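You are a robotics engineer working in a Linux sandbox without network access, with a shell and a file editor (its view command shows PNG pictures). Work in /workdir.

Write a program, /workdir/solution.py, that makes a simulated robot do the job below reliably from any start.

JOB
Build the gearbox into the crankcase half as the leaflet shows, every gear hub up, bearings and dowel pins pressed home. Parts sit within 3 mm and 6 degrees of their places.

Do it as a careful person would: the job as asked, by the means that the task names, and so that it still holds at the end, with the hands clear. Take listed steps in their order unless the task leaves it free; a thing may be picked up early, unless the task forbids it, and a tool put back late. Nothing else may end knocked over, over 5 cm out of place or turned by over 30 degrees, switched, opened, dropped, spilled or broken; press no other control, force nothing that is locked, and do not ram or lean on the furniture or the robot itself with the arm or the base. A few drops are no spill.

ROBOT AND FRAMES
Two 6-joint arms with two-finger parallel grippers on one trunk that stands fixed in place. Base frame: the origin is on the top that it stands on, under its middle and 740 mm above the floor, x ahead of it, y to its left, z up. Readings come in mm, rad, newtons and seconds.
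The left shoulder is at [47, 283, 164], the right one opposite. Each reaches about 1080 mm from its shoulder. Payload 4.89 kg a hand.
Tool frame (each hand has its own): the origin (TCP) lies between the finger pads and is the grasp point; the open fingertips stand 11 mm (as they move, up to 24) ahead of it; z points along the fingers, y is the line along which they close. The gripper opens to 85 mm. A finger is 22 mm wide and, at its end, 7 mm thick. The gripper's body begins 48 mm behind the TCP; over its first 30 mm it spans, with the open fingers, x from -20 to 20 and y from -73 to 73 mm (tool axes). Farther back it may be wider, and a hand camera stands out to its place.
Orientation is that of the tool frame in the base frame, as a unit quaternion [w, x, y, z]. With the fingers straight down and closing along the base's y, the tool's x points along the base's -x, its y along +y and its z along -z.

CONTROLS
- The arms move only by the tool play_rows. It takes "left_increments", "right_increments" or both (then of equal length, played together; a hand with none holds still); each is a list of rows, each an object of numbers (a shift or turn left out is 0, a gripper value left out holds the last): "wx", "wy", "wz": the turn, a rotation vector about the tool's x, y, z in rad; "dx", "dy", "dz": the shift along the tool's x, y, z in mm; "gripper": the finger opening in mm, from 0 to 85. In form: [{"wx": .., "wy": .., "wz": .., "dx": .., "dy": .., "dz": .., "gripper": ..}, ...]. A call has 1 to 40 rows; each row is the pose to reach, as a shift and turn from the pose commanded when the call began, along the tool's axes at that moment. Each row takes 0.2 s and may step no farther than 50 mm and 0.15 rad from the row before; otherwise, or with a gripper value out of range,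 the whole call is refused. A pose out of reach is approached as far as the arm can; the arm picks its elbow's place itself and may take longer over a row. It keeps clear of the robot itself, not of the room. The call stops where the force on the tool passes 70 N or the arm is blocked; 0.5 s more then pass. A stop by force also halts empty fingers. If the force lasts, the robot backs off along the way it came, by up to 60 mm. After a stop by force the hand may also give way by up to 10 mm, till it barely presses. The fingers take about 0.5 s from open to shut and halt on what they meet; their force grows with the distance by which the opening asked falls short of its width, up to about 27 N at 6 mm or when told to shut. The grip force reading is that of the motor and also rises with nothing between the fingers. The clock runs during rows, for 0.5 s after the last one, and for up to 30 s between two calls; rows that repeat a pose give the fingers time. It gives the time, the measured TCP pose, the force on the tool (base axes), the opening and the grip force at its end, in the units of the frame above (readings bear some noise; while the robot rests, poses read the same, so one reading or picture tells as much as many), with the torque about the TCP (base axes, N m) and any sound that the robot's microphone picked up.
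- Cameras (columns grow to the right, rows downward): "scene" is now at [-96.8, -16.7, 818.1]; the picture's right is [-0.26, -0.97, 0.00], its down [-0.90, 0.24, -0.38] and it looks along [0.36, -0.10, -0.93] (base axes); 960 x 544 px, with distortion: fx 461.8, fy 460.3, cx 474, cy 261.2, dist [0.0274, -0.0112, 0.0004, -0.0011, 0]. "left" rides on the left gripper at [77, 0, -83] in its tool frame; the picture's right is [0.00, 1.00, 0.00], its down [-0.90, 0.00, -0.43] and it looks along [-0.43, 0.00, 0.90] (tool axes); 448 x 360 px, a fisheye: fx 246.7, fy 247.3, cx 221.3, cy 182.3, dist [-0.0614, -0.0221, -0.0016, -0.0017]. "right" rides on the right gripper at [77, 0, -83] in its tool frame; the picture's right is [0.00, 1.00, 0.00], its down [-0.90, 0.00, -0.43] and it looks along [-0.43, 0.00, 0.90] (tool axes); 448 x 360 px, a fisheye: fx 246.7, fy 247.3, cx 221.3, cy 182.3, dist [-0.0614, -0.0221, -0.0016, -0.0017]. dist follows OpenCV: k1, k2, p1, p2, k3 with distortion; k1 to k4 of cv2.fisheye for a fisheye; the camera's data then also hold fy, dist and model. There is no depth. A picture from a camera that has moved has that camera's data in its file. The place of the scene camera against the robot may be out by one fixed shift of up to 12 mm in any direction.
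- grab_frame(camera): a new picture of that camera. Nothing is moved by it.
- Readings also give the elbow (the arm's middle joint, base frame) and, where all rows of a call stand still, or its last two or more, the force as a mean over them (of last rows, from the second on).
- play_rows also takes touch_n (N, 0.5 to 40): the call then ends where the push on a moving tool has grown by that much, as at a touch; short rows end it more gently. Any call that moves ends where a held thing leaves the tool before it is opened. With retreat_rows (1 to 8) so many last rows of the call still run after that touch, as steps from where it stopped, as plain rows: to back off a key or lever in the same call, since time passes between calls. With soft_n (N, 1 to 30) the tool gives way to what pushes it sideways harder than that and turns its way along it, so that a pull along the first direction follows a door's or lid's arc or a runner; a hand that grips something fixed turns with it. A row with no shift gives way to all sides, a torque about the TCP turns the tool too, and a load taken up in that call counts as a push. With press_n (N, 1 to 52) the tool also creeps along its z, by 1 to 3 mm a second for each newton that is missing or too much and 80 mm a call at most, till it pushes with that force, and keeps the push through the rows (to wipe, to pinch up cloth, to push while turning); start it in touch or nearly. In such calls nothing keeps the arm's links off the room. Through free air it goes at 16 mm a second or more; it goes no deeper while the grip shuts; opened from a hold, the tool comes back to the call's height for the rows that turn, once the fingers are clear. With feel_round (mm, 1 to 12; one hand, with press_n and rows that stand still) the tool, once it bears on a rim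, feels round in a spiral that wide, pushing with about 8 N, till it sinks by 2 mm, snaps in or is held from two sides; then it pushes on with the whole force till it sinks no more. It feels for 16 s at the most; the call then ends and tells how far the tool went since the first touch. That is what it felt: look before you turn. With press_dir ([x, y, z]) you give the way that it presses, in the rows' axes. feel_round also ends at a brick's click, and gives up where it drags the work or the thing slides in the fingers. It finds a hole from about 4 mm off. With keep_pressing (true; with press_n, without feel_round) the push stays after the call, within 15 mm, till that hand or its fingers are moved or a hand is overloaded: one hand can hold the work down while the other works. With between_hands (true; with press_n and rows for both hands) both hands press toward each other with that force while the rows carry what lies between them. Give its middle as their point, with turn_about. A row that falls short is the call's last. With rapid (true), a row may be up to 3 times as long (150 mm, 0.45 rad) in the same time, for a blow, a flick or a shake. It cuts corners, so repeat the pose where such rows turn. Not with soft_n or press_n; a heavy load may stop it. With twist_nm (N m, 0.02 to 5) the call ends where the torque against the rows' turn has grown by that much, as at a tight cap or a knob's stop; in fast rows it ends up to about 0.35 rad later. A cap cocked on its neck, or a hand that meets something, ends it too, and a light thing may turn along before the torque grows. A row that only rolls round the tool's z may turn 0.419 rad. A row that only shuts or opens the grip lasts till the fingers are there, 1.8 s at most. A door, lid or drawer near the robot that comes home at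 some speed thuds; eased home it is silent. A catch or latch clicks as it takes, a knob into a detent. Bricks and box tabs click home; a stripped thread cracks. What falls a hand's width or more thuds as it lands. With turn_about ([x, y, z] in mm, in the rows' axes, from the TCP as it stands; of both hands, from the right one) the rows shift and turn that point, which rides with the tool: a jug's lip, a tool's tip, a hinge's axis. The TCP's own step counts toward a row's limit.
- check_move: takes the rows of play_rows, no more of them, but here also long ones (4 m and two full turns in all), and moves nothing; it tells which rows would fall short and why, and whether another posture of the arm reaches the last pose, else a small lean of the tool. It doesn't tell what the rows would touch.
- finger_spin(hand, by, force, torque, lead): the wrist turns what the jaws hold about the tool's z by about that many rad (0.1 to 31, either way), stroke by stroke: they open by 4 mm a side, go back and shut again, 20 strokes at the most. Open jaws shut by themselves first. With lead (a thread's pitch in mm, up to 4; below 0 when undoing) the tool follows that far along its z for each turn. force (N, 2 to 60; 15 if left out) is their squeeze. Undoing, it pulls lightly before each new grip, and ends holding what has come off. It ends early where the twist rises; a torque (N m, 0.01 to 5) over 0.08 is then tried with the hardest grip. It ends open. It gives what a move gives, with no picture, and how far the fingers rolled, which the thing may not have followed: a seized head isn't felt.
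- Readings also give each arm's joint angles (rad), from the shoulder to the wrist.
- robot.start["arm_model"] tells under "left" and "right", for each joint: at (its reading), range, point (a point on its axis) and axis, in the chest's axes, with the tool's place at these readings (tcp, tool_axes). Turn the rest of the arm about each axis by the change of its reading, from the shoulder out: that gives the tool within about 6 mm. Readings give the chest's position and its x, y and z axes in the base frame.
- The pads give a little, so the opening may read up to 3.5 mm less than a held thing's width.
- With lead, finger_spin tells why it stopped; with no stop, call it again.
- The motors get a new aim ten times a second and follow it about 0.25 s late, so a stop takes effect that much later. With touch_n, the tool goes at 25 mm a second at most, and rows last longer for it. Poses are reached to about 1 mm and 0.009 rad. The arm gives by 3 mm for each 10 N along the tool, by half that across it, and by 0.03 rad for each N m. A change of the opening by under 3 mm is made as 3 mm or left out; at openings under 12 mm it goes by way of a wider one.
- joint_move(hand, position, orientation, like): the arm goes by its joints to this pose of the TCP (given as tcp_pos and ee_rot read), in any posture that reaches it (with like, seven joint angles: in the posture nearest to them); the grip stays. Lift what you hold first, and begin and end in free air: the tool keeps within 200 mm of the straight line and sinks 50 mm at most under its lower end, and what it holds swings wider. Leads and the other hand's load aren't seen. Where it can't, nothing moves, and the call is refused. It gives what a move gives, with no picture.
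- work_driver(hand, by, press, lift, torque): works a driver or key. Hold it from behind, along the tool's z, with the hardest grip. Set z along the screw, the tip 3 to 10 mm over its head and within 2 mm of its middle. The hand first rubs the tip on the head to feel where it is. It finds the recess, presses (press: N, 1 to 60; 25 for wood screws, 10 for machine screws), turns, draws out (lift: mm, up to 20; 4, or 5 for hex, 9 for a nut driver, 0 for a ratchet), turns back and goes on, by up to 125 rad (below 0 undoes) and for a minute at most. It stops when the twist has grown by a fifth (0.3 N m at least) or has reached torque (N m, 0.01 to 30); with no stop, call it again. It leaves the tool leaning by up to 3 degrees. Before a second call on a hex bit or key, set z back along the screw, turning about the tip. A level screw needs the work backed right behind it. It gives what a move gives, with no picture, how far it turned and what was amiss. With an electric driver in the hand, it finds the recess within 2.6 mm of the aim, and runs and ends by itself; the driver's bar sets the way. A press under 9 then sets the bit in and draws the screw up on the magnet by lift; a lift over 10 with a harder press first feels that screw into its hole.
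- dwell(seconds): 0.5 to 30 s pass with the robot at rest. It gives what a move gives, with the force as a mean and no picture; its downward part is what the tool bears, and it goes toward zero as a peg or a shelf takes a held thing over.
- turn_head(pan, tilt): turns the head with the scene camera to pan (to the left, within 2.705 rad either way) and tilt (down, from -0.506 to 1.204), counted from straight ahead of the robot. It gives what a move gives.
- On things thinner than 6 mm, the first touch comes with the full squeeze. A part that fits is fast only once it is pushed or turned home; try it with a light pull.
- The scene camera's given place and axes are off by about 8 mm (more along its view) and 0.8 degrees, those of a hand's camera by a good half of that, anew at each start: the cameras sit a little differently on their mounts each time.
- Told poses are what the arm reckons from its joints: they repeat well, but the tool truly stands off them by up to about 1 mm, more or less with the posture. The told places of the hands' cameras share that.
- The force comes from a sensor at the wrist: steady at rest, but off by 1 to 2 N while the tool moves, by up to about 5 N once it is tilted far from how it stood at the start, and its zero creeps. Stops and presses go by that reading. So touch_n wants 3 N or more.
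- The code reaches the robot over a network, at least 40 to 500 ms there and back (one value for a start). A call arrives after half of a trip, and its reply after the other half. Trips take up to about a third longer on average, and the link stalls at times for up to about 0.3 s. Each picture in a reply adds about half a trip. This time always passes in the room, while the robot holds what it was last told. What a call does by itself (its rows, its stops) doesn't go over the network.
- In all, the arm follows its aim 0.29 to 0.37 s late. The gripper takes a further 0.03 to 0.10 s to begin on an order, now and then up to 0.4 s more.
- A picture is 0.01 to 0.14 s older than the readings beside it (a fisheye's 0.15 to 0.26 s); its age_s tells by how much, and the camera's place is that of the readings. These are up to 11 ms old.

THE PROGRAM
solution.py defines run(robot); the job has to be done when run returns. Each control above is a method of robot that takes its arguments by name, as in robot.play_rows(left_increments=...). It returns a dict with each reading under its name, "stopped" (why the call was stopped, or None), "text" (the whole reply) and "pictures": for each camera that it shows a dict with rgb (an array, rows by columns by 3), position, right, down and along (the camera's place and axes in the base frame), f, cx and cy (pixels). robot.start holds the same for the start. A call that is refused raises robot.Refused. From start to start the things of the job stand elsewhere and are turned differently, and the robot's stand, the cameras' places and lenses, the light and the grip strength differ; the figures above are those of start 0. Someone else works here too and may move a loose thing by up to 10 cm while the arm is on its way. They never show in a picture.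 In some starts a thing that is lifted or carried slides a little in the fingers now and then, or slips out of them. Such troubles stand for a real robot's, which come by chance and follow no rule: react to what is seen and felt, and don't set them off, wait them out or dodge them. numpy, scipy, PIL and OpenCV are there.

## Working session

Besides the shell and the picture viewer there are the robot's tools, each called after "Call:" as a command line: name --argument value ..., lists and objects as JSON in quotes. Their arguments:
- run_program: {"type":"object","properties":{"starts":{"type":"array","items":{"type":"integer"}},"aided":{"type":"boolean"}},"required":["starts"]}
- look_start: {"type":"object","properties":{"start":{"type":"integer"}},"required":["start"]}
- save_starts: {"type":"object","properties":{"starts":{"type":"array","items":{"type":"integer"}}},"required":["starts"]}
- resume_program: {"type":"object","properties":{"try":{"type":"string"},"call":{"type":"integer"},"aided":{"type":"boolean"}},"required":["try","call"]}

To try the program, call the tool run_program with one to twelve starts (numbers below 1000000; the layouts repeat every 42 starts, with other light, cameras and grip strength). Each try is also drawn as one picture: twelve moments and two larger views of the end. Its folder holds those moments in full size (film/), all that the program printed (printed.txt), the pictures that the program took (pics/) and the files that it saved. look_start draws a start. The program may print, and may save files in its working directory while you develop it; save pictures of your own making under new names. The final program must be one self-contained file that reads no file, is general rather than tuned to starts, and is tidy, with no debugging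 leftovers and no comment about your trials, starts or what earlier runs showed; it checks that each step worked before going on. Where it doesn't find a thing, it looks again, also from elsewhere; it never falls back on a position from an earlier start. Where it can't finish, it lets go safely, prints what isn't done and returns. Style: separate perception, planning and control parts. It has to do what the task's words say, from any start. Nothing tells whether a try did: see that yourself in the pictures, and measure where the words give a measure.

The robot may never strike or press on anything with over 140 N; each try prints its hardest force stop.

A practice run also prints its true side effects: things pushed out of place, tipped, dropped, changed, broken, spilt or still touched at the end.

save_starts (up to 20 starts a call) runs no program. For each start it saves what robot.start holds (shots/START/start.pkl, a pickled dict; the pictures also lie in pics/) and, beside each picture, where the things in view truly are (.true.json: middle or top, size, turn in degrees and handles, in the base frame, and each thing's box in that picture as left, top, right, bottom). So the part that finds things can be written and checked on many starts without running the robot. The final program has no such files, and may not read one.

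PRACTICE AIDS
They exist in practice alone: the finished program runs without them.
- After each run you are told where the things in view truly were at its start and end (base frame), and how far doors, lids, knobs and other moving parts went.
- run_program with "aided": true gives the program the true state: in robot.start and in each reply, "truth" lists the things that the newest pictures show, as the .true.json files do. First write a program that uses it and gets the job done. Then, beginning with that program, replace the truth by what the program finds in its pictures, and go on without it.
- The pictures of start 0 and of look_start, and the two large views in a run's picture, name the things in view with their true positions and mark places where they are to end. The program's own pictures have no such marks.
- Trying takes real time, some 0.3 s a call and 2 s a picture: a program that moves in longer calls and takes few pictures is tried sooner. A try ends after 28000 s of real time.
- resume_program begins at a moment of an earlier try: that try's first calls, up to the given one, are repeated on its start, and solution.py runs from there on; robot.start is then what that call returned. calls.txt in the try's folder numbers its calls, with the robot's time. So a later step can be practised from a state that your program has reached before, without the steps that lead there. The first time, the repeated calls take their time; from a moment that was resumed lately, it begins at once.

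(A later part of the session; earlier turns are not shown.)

```bash
cd /workdir; ls; wc -l src/*.py
```

```text
__pycache__
a1.py
a10.py
a11.py
a12.py
a13.py
a14.py
a15.py
a16.py
a2.py
a3.py
a4.py
a5.py
a6.py
a7.py
a8.py
a9.py
b1.py
b2.py
b3.py
b4.py
ba.pkl
ba.py
build.py
cases.pkl
cases_old.pkl
crops.py
data.py
dev.py
dev2.py
devrun.py
drops.py
e1.py
e2.py
e3.py
ed.py
endview.py
keep_v1.py
kin0.py
lay.py
lg.sh
m1.py
m2.py
m3.py
m4.py
m5.py
mon.txt
mont.py
o1.txt
o2.txt
old_thread.py
pics
pics.py
runs
shots
sol.py
solution.py
src
src_v016
start0
t1.py
t10.py
t11.py
t12.py
t13.py
t2.py
t3.py
t4.py
t5.py
t6.py
t7.py
t8.py
t9.py
tr.py
v
x1.py
   312 src/a_base.py
   308 src/b_robot.py
   202 src/c_picture.py
   275 src/d_parts.py
   385 src/f_plan.py
   223 src/g_control.py
   412 src/h_job.py
  2117 total
```

```bash
cd /workdir; cat src/a_base.py src/g_control.py
```

```text
"""Build the gearbox into the crankcase half, in the order of the leaflet.

Lengths are in mm and angles in rad, in the base frame unless noted.
The file has five parts: models, perception, planning, control and the job itself.
"""
from contextlib import suppress
from dataclasses import dataclass, replace
from functools import cached_property
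from itertools import takewhile

import cv2
import numpy as np
from scipy.optimize import least_squares
from scipy.sparse.csgraph import dijkstra
from scipy.spatial.transform import Rotation

# ======================================================================================
# Models: geometry, the parts and the crankcase
# ======================================================================================

HANDS = ("left", "right")
UP = np.array([0.0, 0.0, 1.0])
DOWN = np.diag([-1.0, 1.0, -1.0])       # fingers down, camera toward -x
DEG = np.pi / 180
TURNS = np.arange(0, 360, 10) * DEG


class Trouble(Exception):
    """A step did not work; the text says why."""


class Slipped(Trouble):
    """The held part has left the fingers."""


class Elsewhere(Trouble):
    """A part does not lie as the plan took it to."""


class Blocked(Trouble):
    """An arm did not get where it was sent."""


class NoWay(Trouble):
    """There is no route for an arm."""


class Stuck(Trouble):
    """A part is on its shaft or in its hole, but not home."""


def rot(axis, angle):
    """Rotation matrices about a coordinate axis, for any array of angles."""
    angle = np.asarray(angle, float)
    matrix = np.zeros(angle.shape + (3, 3))
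    i, j = (axis + 1) % 3, (axis + 2) % 3
    matrix[..., axis, axis] = 1
    matrix[..., i, i] = matrix[..., j, j] = np.cos(angle)
    matrix[..., j, i] = np.sin(angle)
    matrix[..., i, j] = -np.sin(angle)
    return matrix


def to_rotvec(matrix):
    return Rotation.from_matrix(matrix).as_rotvec()


def from_rotvec(vector):
    return Rotation.from_rotvec(vector).as_matrix()


def norm(vector):
    return np.linalg.norm(vector, axis=-1)


def wrap(angle, period=2 * np.pi):
    return (angle + period / 2) % period - period / 2


def heading(angle):
    """Level unit vectors at these angles."""
    angle = np.asarray(angle, float)
    return np.stack([np.cos(angle), np.sin(angle), 0 * angle], -1)


def at_height(point, z):
    return np.array([point[0], point[1], z], float)


def circle(radius, count=36):
    return radius * heading(np.arange(count) * 2 * np.pi / count)


@dataclass
class Pose:
    """A place and a turn; both may carry leading array dimensions."""
    p: np.ndarray
    R: np.ndarray

    def __matmul__(self, other):
        return Pose(self.p + (self.R @ other.p[..., None])[..., 0], self.R @ other.R)

    def __getitem__(self, index):
        return Pose(self.p[index], self.R[index])

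    def inverse(self):
        back = np.swapaxes(self.R, -1, -2)
        return Pose(-(back @ self.p[..., None])[..., 0], back)

    def apply(self, points):
        return np.asarray(points, float) @ self.R.T + self.p

    def moved(self, shift):
        return Pose(self.p + shift, self.R)

    def toward(self, other, share):
        turn = from_rotvec(share * to_rotvec(self.R.T @ other.R))
        return Pose(self.p + share * (other.p - self.p), self.R @ turn)

    @property
    def yaw(self):
        return np.arctan2(self.R[..., 1, 0], self.R[..., 0, 0])


def level_pose(x, y, yaw=0.0, z=0.0):
    return Pose(np.array([x, y, z], float), rot(2, yaw))


class Grid:
    """A level square raster: columns run along x and rows along y."""

    def __init__(self, middle, half, step, z=0.0):
        self.step, self.z = step, z
        counts = np.ceil(np.broadcast_to(half, 2) / step).astype(int)
        self.origin = np.asarray(middle, float)[:2] - counts * step
        self.shape = (2 * counts[1] + 1, 2 * counts[0] + 1)

    def points(self):
        rows, columns = np.indices(self.shape)
        return np.stack([self.origin[0] + columns * self.step, self.origin[1] + rows * self.step,
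                         np.full(self.shape, self.z)], -1)

    def widened(self, cells):
        counts = np.array(self.shape[::-1]) // 2
        return Grid(self.place(*counts), (counts + cells - 0.5) * self.step, self.step, self.z)

    def place(self, column, row):
        return self.origin + np.array([column, row]) * self.step

    def paint(self, shapes, count):
        """Paint (label, outline) pairs one over the other. Returns a soft mask for each of the labels 1 to count."""
        fine = 3
        image = np.zeros((self.shape[0] * fine, self.shape[1] * fine), np.uint8)
        for label, outline in shapes:
            cells = (outline[:, :2] - self.origin) / self.step * fine + (fine - 1) / 2
            cv2.fillPoly(image, [np.round(cells * 16).astype(np.int32)], label, shift=4)
        return [cv2.resize((image == label).astype(np.float32), self.shape[::-1], interpolation=cv2.INTER_AREA)
                for label in range(1, count + 1)]


# The crankcase's frame lies on the table between the shafts, x toward the drum's socket.
THIN, THICK, RAIL, SOCKET = (0.0, 26.25), (0.0, -26.25), (46.0, 0.0), (75.6, 0.0)
DOWEL_HOLES = ((0.0, 83.2), (0.0, -91.4))
BOLT_HOLES = ((-56.6, -12.92), (-48.52, 43.68), (44.89, 60.08), (92.66, 28.5),
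              (100.96, -21.19), (56.76, -57.44), (-43.51, -66.45))
RIM_CIRCLES = ((0.0, 28.5, 51.2), (0.2, -27.7, 58.5), (75.7, 0.0, 33.2))
RIM_Z, RIM_WIDTH = 48.5, 5.3
SHAFT_TOP, SHOULDER, RAIL_TOP, SOCKET_TOP = 108.5, 94.0, 94.0, 35.0
CASE_MIDDLE = (22.0, -4.0, RIM_Z)


def rim_outline(inset=0.0):
    """The rim's outer edge in the crankcase's frame: the hull of three circles."""
    normals = circle(1.0, 72)[:, :2]
    circles = np.array(RIM_CIRCLES)
    chosen = circles[np.argmax(normals @ circles[:, :2].T + circles[:, 2], axis=1)]
    return chosen[:, :2] + normals * (chosen[:, 2:] - inset)


@dataclass(frozen=True)
class Kind:
    """A sort of part. Its frame lies at its foot, z up its axis, x toward a fork's jaws."""
    name: str
    family: str
    colour: str
    slices: tuple       # (radius, from z, to z) of the round pieces
    bore: float         # radius of the hole along the axis
    grip: float         # width between the pads
    grip_z: float       # height of the fingertips over its foot when it is taken upright
    period: int = 0     # degrees of turn after which it looks the same; 0 if it is round
    jaws: float = 0.0   # inner radius of a fork's jaws

    @property
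    def radius(self):
        return max(piece[0] for piece in self.slices)

    @property
    def height(self):
        return max(piece[2] for piece in self.slices)

    @property
    def taken_by_hub(self):
        return self.family == "gear" and self.grip_z >= self.slices[0][2]


FORK_REACH, FORK_BLADE = 53.0, 4.0


def gear(size, colour, diameter):
    hub, bore = (11.0, 7.7) if colour == "black" else (15.0, 10.2)
    # Fingertips that rest on the face keep a gear from tipping. One with no face to speak of is taken by its teeth.
    grip, grip_z = (2 * hub, 10.0) if diameter > 2 * hub + 10 else (diameter - 2.5, 2.0)
    return Kind(f"{size} {colour} gear", "gear", colour, ((diameter / 2, 0, 10), (hub, 10, 17)), bore, grip, grip_z)


BLACK_GEARS = [gear(size, "black", diameter) for size, diameter in
               (("smallest", 27.5), ("small", 38.0), ("large", 47.0), ("largest", 55.0))]
SILVER_GEARS = [gear(size, "silver", diameter) for size, diameter in
                (("largest", 80.0), ("large", 69.5), ("small", 61.0), ("smallest", 52.5))]
WIDE_FORK = Kind("wide shift fork", "fork", "orange", ((8.7, 0, 16),), 5.3, 17.3, 5.5, 360, 15.9)
NARROW_FORK = Kind("narrow shift fork", "fork", "yellow", ((8.7, 0, 16),), 5.3, 17.3, 5.5, 360, 11.7)
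DRUM = Kind("shift drum", "drum", "black", ((6, 0, 12), (16, 12, 64), (13.5, 64, 70)), 0.0, 32.0, 40.0, 60)
SMALL_BEARING = Kind("small ball bearing", "bearing", "orange", ((16, 0, 10),), 6.0, 32.0, 2.5)
LARGE_BEARING = Kind("large ball bearing", "bearing", "blue", ((20, 0, 12),), 8.5, 40.0, 2.5)
DOWEL = Kind("dowel pin", "dowel", "yellow", ((5, 0, 20),), 0.0, 10.0, 13.0)
BLOCK = Kind("wooden block", "block", "orange", ((22, 0, 14),), 6.0, 34.0, 4.0, 90)
KINDS = BLACK_GEARS + SILVER_GEARS + [WIDE_FORK, NARROW_FORK, DRUM, SMALL_BEARING, LARGE_BEARING, DOWEL, BLOCK]


@dataclass(frozen=True)
class Step:
    """One part's place in the crankcase: heights are those of the part's foot."""
    kind: Kind
    place: tuple
    entry: float        # where it meets its shaft or hole
    seat: float         # where it is home
    toward: tuple = None  # the shaft that a fork's jaws go round

    @property
    def yaw(self):
        return np.arctan2(*np.subtract(self.toward, self.place)[::-1]) if self.toward else 0.0

    @property
    def top(self):
        return self.seat + self.kind.height

    @property
    def pressed(self):
        return self.kind.family in ("bearing", "dowel")


def gear_pair(level):
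    return [Step(gears[level], shaft, SHAFT_TOP, 26.0 + 17 * level)
            for gears, shaft in ((BLACK_GEARS, THIN), (SILVER_GEARS, THICK))]


LEAFLET = (gear_pair(0) + gear_pair(1) + [Step(WIDE_FORK, RAIL, RAIL_TOP, 53.0, THICK)]
           + gear_pair(2) + [Step(NARROW_FORK, RAIL, RAIL_TOP, 70.0, THIN)] + gear_pair(3)
           + [Step(DRUM, SOCKET, SOCKET_TOP, 23.0),
              Step(SMALL_BEARING, THIN, SHAFT_TOP, 95.0), Step(LARGE_BEARING, THICK, SHAFT_TOP, 95.0)]
           + [Step(DOWEL, hole, RIM_Z, 40.0) for hole in DOWEL_HOLES])


@dataclass(eq=False)
class Part:
    """A part as it was found."""
    kind: Kind
    pose: Pose
    score: float = 1.0  # how well it matched
    pixel: float = 0.0  # mm to a pixel where it was seen

    @property
    def lying(self):
        return abs(self.pose.R[2, 2]) < 0.5

    @property
    def shows_yaw(self):
        return self.lying or self.kind.period > 0

    @property
    def sure(self):
        """Whether it was seen well enough to leave no doubt."""
        least = {"gear": 0.68, "dowel": 0.68, "drum": 0.6}.get(self.kind.family, 0.45)
        return self.pixel < 2.0 and self.score > least

    @property
    def yaw(self):
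        """Where a fork's jaws point, or the top of a lying part."""
        return np.arctan2(self.pose.R[1, 2], self.pose.R[0, 2]) if self.lying else self.pose.yaw

    @property
    def middle(self):
        return self.pose.apply([24.0 if self.kind.jaws else 0.0, 0.0, self.kind.height / 2])

    def columns(self):
        """Upright cylinders (x, y, radius, top) that enclose it."""
        kind = self.kind
        if self.lying:
            count = int(kind.height / kind.radius) + 1
            along = np.linspace(0.6 * kind.radius, kind.height - 0.6 * kind.radius, count)
            return [(*self.pose.apply([0, 0, z])[:2], 1.2 * kind.radius, 2 * kind.radius) for z in along]
        x, y, z = self.pose.p
        found = [(x, y, radius, z + top) for radius, _, top in kind.slices]
        if kind.jaws:
            found += [(*self.pose.apply([along, 0, 0])[:2], radius, z + FORK_BLADE)
                      for along, radius in ((16, 8), (28, 8), (FORK_REACH - 2, kind.jaws + 5))]
        return found


def lying_pose(kind, middle, yaw):
    """A drum or dowel on its side, its axis pointing along yaw."""
    return Pose(at_height(middle, kind.radius) - heading(yaw) * kind.height / 2, rot(2, yaw) @ rot(1, np.pi / 2))


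# ======================================================================================
# Control
# ======================================================================================

ROW_KEYS = ("dx", "dy", "dz", "wx", "wy", "wz")
GIVE = np.array([0.15, 0.15, 0.3])      # mm that the arm bends for each newton, along the tool's axes


def eased(count):
    """Shares of a way, row by row, that start and end gently."""
    speeds = np.minimum(np.arange(1, count + 1), np.arange(count, 0, -1)).clip(0, 3)
    return np.cumsum(speeds) / speeds.sum()


class Arm:
    """One arm: its readings, the pose that it is aiming at, and its moves."""

    def __init__(self, robot, hand):
        self.robot, self.hand = robot, hand
        self.mount = np.zeros(6)        # its camera's error
        self.held = None                # the part in its fingers, in the tool's frame
        self.snaps = 0                  # how often a push fit was heard to go home
        self.blocked = None             # the posture in which it was last stopped on a route
        self.zero = np.zeros(3)
        self.read(robot.start)
        self.aim = self.pose

    def read(self, reply):
        w, x, y, z = reply[f"{self.hand}_ee_rot"]
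        self.pose = Pose(np.array(reply[f"{self.hand}_tcp_pos"], float), Rotation.from_quat([x, y, z, w]).as_matrix())
        self.force = np.array(reply[f"{self.hand}_force"], float)
        self.width = reply[f"{self.hand}_width"]
        self.snaps += "snap" in str(reply.get("heard"))

    @property
    def posture(self):
        return posture_of(self.hand, self.aim)

    @property
    def push(self):
        """The force on the tool since the last tare."""
        return self.force - self.zero

    def tare(self):
        self.zero = self.force

    # ---- moves

    def send(self, poses, grip, options):
        """One call with a row for each pose. Returns why it was stopped, if it was."""
        steps = [self.aim.inverse() @ pose for pose in poses]
        rows = [dict(zip(ROW_KEYS, map(float, np.r_[step.p, to_rotvec(step.R)]))) for step in steps]
        if grip is not None:
            rows[0]["gripper"] = float(grip)
        try:
            reply = self.robot.play_rows(**{f"{self.hand}_increments": rows}, **options)
        except self.robot.Refused as refusal:
            raise Trouble(f"a move of the {self.hand} arm was refused: {refusal}")
        self.read(reply)
        if any("out of reach" in key for key in reply):
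            self.aim = self.pose
            raise Blocked(f"the {self.hand} arm fell short")
        return reply["stopped"]

    def play(self, poses, grip=None, **options):
        """Go through these poses, one a row. Returns False if a touch or anything else cut the way short."""
        poses, restarts = list(poses), 0
        while poses:
            count = next((k for k, pose in enumerate(poses[:40]) if norm(to_rotvec(self.aim.R.T @ pose.R)) > 2.8), 40)
            batch = poses[:count]
            stopped = self.send(batch, grip, options)
            done, self.aim = self.where_stopped([self.aim] + batch) if stopped else (count, batch[-1])
            if self.held and self.width < self.held.kind.grip - 3:
                kind, self.held = self.held.kind, None
                raise Slipped(f"the {kind.name} has slipped out")
            poses = poses[done:]
            if stopped:
                # The robot also stops where the fingertips leave a thing that they only rested on.
                if "left the tool" not in stopped or restarts > 2:
                    return False
                poses, restarts = [self.aim.toward(poses[0], 0.5)] + poses, restarts + 1
        return True

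    def where_stopped(self, way):
        """How many rows of a way were done, and the aim: on that way, as far beyond the tool as the arm has given."""
        place = self.pose.p - self.pose.R @ (self.pose.R.T @ self.push * GIVE)
        dense = [(row, a.toward(b, share)) for row, (a, b) in enumerate(zip(way, way[1:]))
                 for share in np.linspace(0, 1, 6)]
        row, nearest = min(dense, key=lambda each: norm(each[1].p - place)
                           + 100 * norm(to_rotvec(each[1].R.T @ self.pose.R)))
        return row, nearest if norm(nearest.p - place) < 2.5 else Pose(place, self.pose.R)

    def line(self, goal, step=30.0, grip=None, **options):
        """Go straight to a pose, by at most so many mm a row."""
        length = max(norm(goal.p - self.aim.p), norm(to_rotvec(self.aim.R.T @ goal.R)) * step / 0.1)
        count = int(length / step) + 1
        shares = np.arange(1, count + 1) / count if step < 6 else eased(count + 2 * (length > 8))
        return self.play([self.aim.toward(goal, share) for share in shares], grip, **options)

    def shift(self, by, step=30.0, grip=None, **options):
        return self.line(self.aim.moved(by), step, grip, **options)

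    def rise(self, lift, slant=0.0):
        self.play(hover(self.aim, share * lift, slant) for share in eased(int(lift / 20) + 3))

    def follow(self, postures, grip=None):
        """Go along a route, slowing at its corners. If it is stopped, it goes back a little and raises Blocked."""
        poses, pace = [self.aim], 0.7 if self.held else 1.0
        for start, end in zip(postures, postures[1:]):
            dense = np.linspace(start, end, 50)
            tools = Body(self.hand, dense).tool
            turns = Rotation.from_matrix(np.swapaxes(tools.R[:-1], 1, 2) @ tools.R[1:]).magnitude()
            efforts = np.max([norm(np.diff(tools.p, axis=0)) / 46, turns / 0.14,
                              np.abs(np.diff(joints_of(dense), axis=0)).max(1) / 0.2], axis=0)
            efforts = np.r_[0, np.cumsum(efforts + 1e-9)]
            shares = np.interp(eased(int(efforts[-1] / pace) + 3) * efforts[-1], efforts, np.linspace(0, 1, 50))
            poses += [Body(self.hand, start + share * (end - start)).tool for share in shares]
        self.tare()
        with suppress(Blocked):
            if self.play(poses[1:], grip):
                self.aim = self.aim.toward(self.pose, 0.3)      # so that errors in the reckoned aim do not add up
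                return
        self.blocked, row = self.posture, self.where_stopped(poses)[0]
        self.play(poses[row::-1][:3])
        raise Blocked(f"the {self.hand} arm was stopped on its way")

    def settle(self, goal):
        """Bring the measured pose to the goal."""
        for _ in range(2):
            miss = Pose(goal.p - self.pose.p, goal.R @ self.pose.R.T)
            if norm(miss.p) < 0.3 and norm(to_rotvec(miss.R)) < 0.008:
                break
            self.line(Pose(self.aim.p + miss.p, miss.R @ self.aim.R))

    def set_grip(self, width):
        self.play([self.aim] * 2, width)

    def let_go(self, spare):
        self.held = None
        self.set_grip(min(self.width + spare, 85.0))

    # ---- work by touch

    @property
    def foot(self):
        """The height of the held part's foot."""
        return (self.pose @ self.held.pose).p[2]

    @property
    def tips(self):
        """The height of the upright hand's fingertips."""
        return self.pose.p[2] - fingertip(self.width)

    def sink(self, foot, limit, step=2.0):
        """Lower the held part to this height unless it takes more than limit newtons. True if it got there."""
        self.shift((foot - (self.aim @ self.held.pose).p[2]) * UP, step, touch_n=limit)
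        return self.foot < foot + 1.5

    def lean(self, force):
        """Bear down with about this force."""
        self.shift((self.push[2] - force) * GIVE[2] * UP, 1.5)

    def yield_sideways(self, gain):
        self.shift(np.clip(self.push * [gain, gain, 0], -2, 2))

    def tap(self, spot):
        """Lift the held part over a spot and set it down lightly. Returns how far above the spot the tool stops."""
        way = [at_height(self.aim.p, spot[2] + 2.5)] + [spot + z * UP for z in np.arange(2.5, -4, -1.2)]
        self.play([Pose(point, self.aim.R) for point in way], touch_n=4)
        return self.pose.p[2] - spot[2]

    def tap_round(self):
        """Tap in widening rings for a place where the held part sinks deeper, and stay at the deepest."""
        centre = at_height(self.aim.p, self.pose.p[2])
        for ring in (circle(1.4, 6), circle(2.8, 11)):
            rises = []
            for spot in centre + ring:
                rises.append(self.tap(spot))
                if rises[-1] < -0.5:
                    return
            if np.median(rises) > 0.9:
                break
        self.tap(centre)

    def thread(self, foot):
        """Work the held part down to this height, onto a shaft or into a hole. True if it got there."""
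        blocked, tries = [], 0
        while tries < 6 and len(blocked) < 14:
            if self.sink(foot, 10 if tries < 3 else 15):
                if norm(self.push[:2]) > 2:
                    self.yield_sideways(0.17)
                return True
            self.lean(9 if tries < 3 else 14)
            tries = sum(abs(level - self.foot) < 0.6 for level in blocked) + 1
            blocked.append(self.foot)
            if tries % 3 and norm(self.push[:2]) > 1.3:
                self.yield_sideways(0.25)
            else:
                self.tap_round()
        return False

    def swing_home(self, seat):
        """Lower a fork on its rail, and sweep its jaws to and fro on the hub till they slip past it."""
        start = self.aim.R
        self.sink(seat + 10, 8, 5.0)
        for angle in np.r_[0:2, 2:-3:-1, -3:5, 5:-7:-1]:
            if norm(self.push[:2]) > 2:
                self.yield_sideways(0.15)
            self.line(Pose(self.aim.p, rot(2, angle * DEG) @ start), 2.0)
            self.sink(seat, 6, 1.5)
            if self.foot < seat + 3:
                return True
            self.lean(4.0)
        return False

    def press(self, force):
        """Bear down on what lies under the fingertips, harder and harder."""
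        for _ in range(6):
            if self.push[2] > force - 4:
                break
            self.lean(force)
```

```bash
cd /workdir; cat src/h_job.py
```

```text
# ======================================================================================
# The job
# ======================================================================================

class Job:
    """Ties seeing, planning and moving together, step by step of the leaflet."""

    def __init__(self, robot):
        self.robot = robot
        self.arms = {hand: Arm(robot, hand) for hand in HANDS}
        self.cases = {}         # the crankcase's pose as each arm reckons it
        self.resting = None     # the pose in which the held part lay on the table
        self.room = self.planner = None

    # ---- getting about

    def go_to(self, hand, posture, grip=None):
        """Bring an arm to a posture, by another route if it is blocked."""
        arm, idle = self.arms[hand], self.arms[other(hand)].posture
        if travel_between(arm.posture, posture) < 0.5:
            return grip is None or arm.set_grip(grip)
        for _ in range(3):
            route = self.planner.route(hand, arm.posture, posture, idle, max(arm.width, grip or 0), arm.held)
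            with suppress(Blocked):
                return arm.follow(route, grip)
            self.planner.shunned.append((hand, arm.blocked))
            if travel_between(arm.blocked, posture) < 30:
                break
        raise NoWay(f"the {hand} arm does not get there")

    def travel(self, hand, tool, grip=None, also=()):
        """Bring a hand to a pose, with the other arm parked where it lets it pass that and the further poses."""
        for retreat in (False, True):
            if retreat:
                self.park(hand)
            for idle in self.planner.idle_postures(hand, [tool, *also], self.arms[other(hand)].posture):
                with suppress(NoWay):
                    self.go_to(other(hand), idle)
                    return self.go_to(hand, posture_of(hand, tool), grip)
        raise NoWay(f"the {hand} arm has no way there")

    def withdraw(self, arm):
        """Rise till the hand is free."""
        lift, slant = self.planner.way_up(arm.hand, arm.aim, arm.width, arm.held)
        if lift > 1:
            with suppress(Blocked):
                arm.rise(lift, slant)

    def park(self, hand):
        swing = self.arms[hand].posture[0]
        for posture in sorted(self.planner.parked[hand], key=lambda posture: abs(posture[0] - swing)):
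            with suppress(NoWay):
                return self.go_to(hand, posture)

    # ---- looking

    def picture(self, camera):
        """A new picture with the robot's own parts marked out."""
        picture = Picture(self.robot.grab_frame(camera=camera)["pictures"][camera])
        if camera in HANDS:
            picture.correct(self.arms[camera].mount)
        margin = 8 if camera in HANDS else 22
        for hand, arm in self.arms.items():
            centres, radii = Body(hand, posture_of(hand, arm.pose)).balls(1, 7 if hand == camera else 13)
            picture.hide(centres, radii + margin)
            if hand == camera:
                picture.hide(*finger_balls(arm.pose, arm.width))
        centres, radii = mast_balls()
        picture.hide(centres, radii + margin - 8)
        return picture

    def overview(self):
        """A picture from the head, with the arms out of the way, lined up with the crankcase."""
        for hand in HANDS:
            self.park(hand)
        picture, case = self.picture("scene"), self.room.case
        score, seen = find_rim(picture, case.p, 40, [case.yaw], 1.0)
        if score > RIM_MATCH:
            picture.pose = picture.pose.moved(case.p - seen.p)
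        return picture

    def find_case(self):
        """Find the crankcase and the leaflet from the head, turning it as far as is needed."""
        for arm in self.arms.values():
            arm.follow([arm.posture, FOLDED])
        for camera, pan in (("scene", None), ("scene", 0.0), ("scene", 0.8), ("scene", -0.8), ("left", None), ("right", None)):
            if pan is not None:
                self.robot.turn_head(pan=pan, tilt=1.1)
            score, case = find_rim(self.picture(camera), (250, 50), (200, 480), np.arange(-21, 22, 3) * DEG, 2.0)
            if score > RIM_MATCH:
                break
        else:
            raise Trouble("the crankcase is not to be seen")
        self.room = Room(case)
        self.robot.turn_head(pan=float(np.arctan2(case.p[1], case.p[0] + 300)), tilt=1.15)
        self.planner = Planner(self.room)
        picture = self.overview()
        score, leaflet = find_leaflet(picture, self.room)
        if score > 0.35:
            self.room.leaflet_from_case, self.room.leaflet_half = case.inverse() @ leaflet, LEAFLET_HALF + 10

    def calibrate_hand(self, hand):
        """Look at the crankcase from all round, to learn the hand camera's error. Returns the pictures."""
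        pictures = []
        for count in (5, 4):
            for tool in self.planner.views_round(hand, self.room.case.apply(CASE_MIDDLE), count):
                with suppress(Trouble):
                    self.travel(hand, tool)
                    pictures.append(self.picture(hand))
            try:
                self.arms[hand].mount, self.cases[hand] = calibrate(pictures, self.room.case)
            except Trouble:
                continue
            self.room.case = self.cases[hand]
            self.planner.hands.append(hand)
            return [picture.correct(self.arms[hand].mount) for picture in pictures]
        return []

    def expected(self):
        """The kinds of all parts that should be lying on the table."""
        return [step.kind for step in LEAFLET if step not in self.room.built] + [BLOCK]

    def survey(self, pictures, kinds, near=None):
        """Look over the table till there is no doubt where parts of these kinds lie, or nothing is left to look at."""
        room = self.room
        grid = room.table_grid(20.0)
        points = grid.points()
        promise = np.exp(-norm(points - (room.case.p if near is None else near)) / 250)     # of a look at each cell
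        promise *= room.on_table(points) & (norm(points - room.case.p) > 90) & (room.leaflet_distance(points) > 0)
        for _ in range(20):
            room.loose = take_stock(pictures, room, self.expected())
            for picture in pictures:
                promise[open_table(picture, room, grid, 1.6)] *= 0.02
            targets = [part.middle for part in room.loose if part.kind in kinds and not part.sure and part.pixel > 1.2
                       and promise.flat[np.argmin(norm(points - part.middle))] > 0]
            if any(kinds.count(kind) > sum(part.kind is kind for part in room.loose) for kind in kinds):
                targets.append(points.reshape(-1, 3)[np.argmax(blur(promise, 3) * (promise > 0))])
            if not targets:
                return
            promise[norm((points - targets[0])[..., :2]) < 45] = 0
            pictures = self.look_at(at_height(targets[0], 0))

    def look_at(self, target):
        """A close picture of a spot on the table, as a list that is empty if no hand gets there."""
        postures = {hand: arm.posture for hand, arm in self.arms.items()}
        for hand, tool in self.planner.views_of_table(target, postures)[:9:3]:
            with suppress(Trouble):
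                self.travel(hand, tool, 85.0)
                return [self.picture(hand)]
        return []

    def prepare(self):
        self.find_case()
        pictures = []
        for hand in HANDS:
            pictures += self.calibrate_hand(hand)
            self.park(hand)
        if not self.planner.hands:
            raise Trouble("neither hand's camera gets a good view of the crankcase")
        self.survey(pictures + [self.overview()], [step.kind for step in LEAFLET])

    # ---- taking a part

    def home_in(self, arm, part, grasp, slant):
        """Come down over a part, looking at it and at its neighbours. Returns the grasp as the part truly lies."""
        room, kind = self.room, part.kind
        way = [hover(grasp, lift, slant) for lift in np.linspace(LOOK_LIFTS[0], 0, 5)]
        self.travel(arm.hand, way[0], opening_for(part), also=way)
        for lift, reach in zip(LOOK_LIFTS, (22.0, 8.0)):
            if lift < LOOK_LIFTS[0]:
                arm.line(hover(grasp, lift, slant), 15.0)
            picture = self.picture(arm.hand)
            found = recognise(picture, part, reach)
            room.loose.remove(part)
            if found is None:
                room.loose = take_stock([picture], room, self.expected())
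                raise Elsewhere(f"the {kind.name} is not where it was")
            turn = wrap(found.yaw - part.yaw) if kind.jaws or part.lying else 0.0
            alike = found.lying == part.lying and abs(turn) < 25 * DEG
            grasp = Pose(found.middle, rot(2, turn)) @ grasp.moved(-part.middle)
            part.pose, part.score, part.pixel = found.pose, found.score, found.pixel
            room.loose = take_stock([picture], room, self.expected(), [part])
            arm_gap, hand_gap = self.planner.grasp_gaps(arm.hand, part, grasp[None], slant)
            if not alike or arm_gap < -10 or hand_gap < 0.3:
                raise Elsewhere(f"the {kind.name} lies otherwise than thought")
        arm.settle(hover(grasp, LOOK_LIFTS[-1], slant))
        return grasp

    def take(self, part, move):
        """Pick a part up. Where the fingertips come close to its face or to the table, they feel for it first."""
        arm, kind = self.arms[move.hand], part.kind
        grasp, error = self.home_in(arm, part, move.grasp, move.slant), 0.0
        arm.tare()
        arm.shift(grasp.p + 4 * UP - hover(grasp, LOOK_LIFTS[-1], move.slant).p, 5.0, touch_n=4)
        if arm.pose.p[2] > grasp.p[2] + 5.2:
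            raise Trouble(f"the fingers met something beside the {kind.name}")
        if kind.taken_by_hub or kind is DOWEL and part.lying:
            gap = TABLE_GAP if kind is DOWEL else 0.3
            arm.shift(-8 * UP, 1.5, None if kind is DOWEL else kind.grip + 4, touch_n=3)
            error = arm.pose.p[2] + gap - grasp.p[2]
            arm.shift((gap + 0.1 + max(arm.push[2], 0) * GIVE[2]) * UP)
        else:
            arm.shift(-4 * UP, 1.5, touch_n=3)
        if arm.pose.p[2] > grasp.p[2] + 2.5:
            raise Trouble(f"the fingers met something beside the {kind.name}")
        arm.set_grip(0)
        self.room.loose.remove(part)
        askew = 10.0 if kind is DOWEL and part.lying and move.goal.R[2, 2] < 0.5 else 0.0   # no harm if only shifted
        if not -2.5 < arm.width - kind.grip < 2.5 + askew:
            arm.set_grip(min(max(opening_for(part), arm.width + 6), 85.0))
            raise Trouble(f"the grip on the {kind.name} is not right")
        arm.held = held_as(part, arm.pose.moved(-error * UP))
        self.resting = arm.pose.moved(-error * UP) @ arm.held.pose
        with suppress(Blocked):
            arm.rise(LOOK_LIFTS[0], move.slant)

    def set_down(self, arm, goal):
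        """Put the held part on the table at this pose."""
        tool, kind = goal @ arm.held.pose.inverse(), arm.held.kind
        self.travel(arm.hand, tool.moved(LOOK_LIFTS[0] * UP), also=[tool])
        arm.tare()
        if arm.line(tool.moved(5 * UP), 5.0, touch_n=4):
            arm.shift(-7 * UP, 1.0, touch_n=3)
        arm.lean(0)
        arm.let_go(10)
        self.room.loose.append(Part(kind, goal, 0.7, 1.0))
        self.withdraw(arm)

    def put_back(self, arm):
        """Put the held part on a free spot, the way up that it was taken; failing that, straight down."""
        part = Part(arm.held.kind, self.resting)
        for spot in self.planner.open_spots(part) + [at_height(part.middle, 0)]:
            for goal in self.planner.set_downs(arm.hand, part, arm.held, self.resting, spot)[:2]:
                with suppress(NoWay):
                    return self.set_down(arm, goal)
        arm.tare()
        arm.shift((arm.held.kind.radius - arm.pose.p[2]) * UP, 3.0, touch_n=3)
        arm.let_go(10)
        self.withdraw(arm)

    # ---- fitting a part

    def carry_over(self, step, move):
        """Bring the held part over its place, just above where it enters, and line it up by the rim."""
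        arm, kind = self.arms[move.hand], step.kind
        tool_at = lambda z: move.goal.moved((z - move.goal.p[2]) * UP) @ arm.held.pose.inverse()
        self.travel(arm.hand, tool_at(TRAVEL_FLOOR + 3 if kind is DOWEL else SHAFT_TOP + 12),
                    also=[tool_at(move.goal.p[2])])
        arm.tare()
        if not arm.line(tool_at(max(step.entry, SHAFT_TOP * bool(kind.jaws)) + 8), 5.0, touch_n=6):
            arm.shift(6 * UP)
        case = refit_case(self.picture(arm.hand), self.cases[arm.hand])
        seat = Pose(case.apply(at_height(step.place, 0)), rot(2, case.yaw + step.yaw) if kind.jaws else move.goal.R)
        arm.settle(Pose(at_height(seat.p, arm.foot), seat.R) @ arm.held.pose.inverse())
        arm.tare()

    def lower(self, step, arm, end):
        """Work the held part down from its entry till its foot is at this height, and let it go."""
        kind = step.kind
        through = {"gear": SHOULDER - 10, "dowel": step.entry - 4.5}.get(kind.family, step.entry - 7)
        if arm.foot > through and not arm.thread(through):
            raise Trouble(f"the {kind.name} does not go into its place")
        if kind.jaws:
            if not arm.swing_home(step.seat):
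                raise Trouble(f"the {kind.name}'s jaws do not pass the hub")
        elif not arm.sink(end - (end < step.seat + 1), 8, 5.0 if kind.family == "gear" else 2.0):
            arm.lean(12)
        arm.lean(0)
        arm.let_go(8)

    def reach_top(self, step, arm):
        """Set a hand's fingertips on top of a part in its place. Returns that arm."""
        width = 2 * step.kind.bore + (6 if step.pressed else 4) if step.kind.bore else 0.0
        for hand, tool in self.planner.presses(step, width, arm.hand, arm.aim)[:4]:
            if hand == arm.hand and norm(to_rotvec(arm.aim.R.T @ tool.R)) < 0.05:
                tool = Pose(at_height(arm.aim.p, tool.p[2]), arm.aim.R)
                arm.line(tool.moved(max(20, arm.aim.p[2] - tool.p[2]) * UP), 15.0)
                arm.set_grip(width)
            else:
                self.withdraw(arm)
                try:
                    self.travel(hand, tool.moved((self.room.safe_height(tool.p) + 4 - step.top) * UP), width, [tool])
                except NoWay:
                    continue
                arm = self.arms[hand]
                case = refit_case(self.picture(hand), self.cases[hand])
                tool = Pose(at_height(case.apply(at_height(step.place, 0)), tool.p[2]), tool.R)
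                arm.settle(Pose(at_height(tool.p, arm.pose.p[2]), tool.R))
            arm.tare()
            if arm.shift((tool.p[2] + 4 - arm.aim.p[2]) * UP, 5.0, touch_n=4):
                arm.shift(-11 * UP, 1.5, touch_n=4)
            return arm
        raise Trouble(f"no hand gets at the {step.kind.name}'s place")

    def is_home(self, step, arm):
        """Feel whether a part sits in its place, pressing it home if need be. Returns False if it is not there."""
        allowed = 1.0 if step.kind.jaws else 2.2
        for force in (42, 55, 55):
            arm = self.reach_top(step, arm)
            snaps, proud = arm.snaps, arm.tips - step.top
            if proud < -4.5:
                return False
            if step.pressed or proud > allowed and not step.kind.jaws:
                arm.press(force if step.pressed else 20)
                proud = arm.tips - step.top
            if (arm.snaps > snaps or proud < 0.4 and force > 42) if step.pressed else proud < allowed:
                return True
            if step.kind.jaws or step.kind.taken_by_hub:
                self.rework(step, arm, proud)
        raise Stuck(f"the {step.kind.name} does not go home")

    def rework(self, step, arm, proud):
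        """Take hold again of a gear or fork that stands proud on its shaft, and work it down once more."""
        kind = step.kind
        arm.shift(8 * UP, 5.0)
        arm.set_grip(kind.grip + 8)
        arm.tare()
        arm.shift((step.seat + proud + kind.grip_z + 1 - arm.tips) * UP, 2.0, touch_n=3)
        arm.set_grip(0)
        if abs(arm.width - kind.grip) > 2.5:
            return arm.set_grip(kind.grip + 8)
        arm.held = Part(kind, arm.pose.inverse() @ self.room.seat(step, step.seat + proud))
        arm.shift(2 * UP)
        arm.tare()
        try:
            self.lower(step, arm, max(step.seat, 37.0))
        except Trouble:
            arm.held = None
            arm.set_grip(kind.grip + 8)

    def fit(self, step, move):
        arm = self.arms[move.hand]
        try:
            self.carry_over(step, move)
            self.lower(step, arm, move.goal.p[2])
        except Slipped:
            if norm((arm.pose @ move.held.pose).p[:2] - move.goal.p[:2]) > 15:
                raise
            arm.set_grip(step.kind.grip + 8)
        if not self.is_home(step, arm):
            raise Slipped(f"the {step.kind.name} is not in its place")
        self.room.built.append(step)

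    # ---- the steps

    def choose(self, step, failed, near):
        """A part for this step and the best move with it that has not failed yet."""
        for looked in (False, True):
            if looked:
                self.survey([self.overview()], [step.kind], near)
            choices = [(part, self.planner.best_move(part, step, failed))
                       for part in self.room.loose if part.kind is step.kind]
            if any(move for _, move in choices):
                return min(choices, key=lambda choice: choice[1].cost if choice[1] else np.inf)
        found = any(part.kind is step.kind for part in self.room.loose)
        raise Trouble(f"the {step.kind.name} is {'out of reach' if found else 'not to be found'}")

    def clear_hands(self):
        """Get both hands up, and empty."""
        for arm in self.arms.values():
            self.withdraw(arm)
            if arm.held:
                self.put_back(arm)

    def do_step(self, step):
        failed, near, self.room.doubted = [], None, []
        for _ in range(12):
            part, move = self.choose(step, failed, near)
            near, self.planner.shunned = part.middle, []
            try:
                self.take(part, move)
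                if move.fits:
                    self.fit(step, move)
                    return self.clear_hands()
                self.set_down(self.arms[move.hand], move.goal)
            except Stuck:
                raise
            except Trouble as trouble:
                print(f"{trouble}; trying again")
                if isinstance(trouble, Slipped):
                    near = at_height(self.arms[move.hand].pose.p, 0)
                elif not isinstance(trouble, Elsewhere) or part not in self.room.loose:
                    failed.append(move)
                    self.room.doubted += [part] * (not part.sure)
                    self.room.loose = [each for each in self.room.loose if believed(self.room, each)]
                self.clear_hands()
        raise Trouble(f"the {step.kind.name} could not be fitted")

    def finish(self):
        """Leave the hands empty and clear of the work."""
        if self.planner:
            self.clear_hands()
            for hand in HANDS:
                self.park(hand)


def run(robot):
    job = Job(robot)
    try:
        job.prepare()
        for step in LEAFLET:
            job.do_step(step)
    except Trouble as trouble:
        print(f"Stopped: {trouble}.")
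    try:
        job.finish()
    except Trouble as trouble:
        print(f"The hands are not parked: {trouble}.")
    undone = [step.kind.name for step in LEAFLET if not job.room or step not in job.room.built]
    print("Not done: " + ", ".join(undone) if undone else "The gearbox is built.")
```

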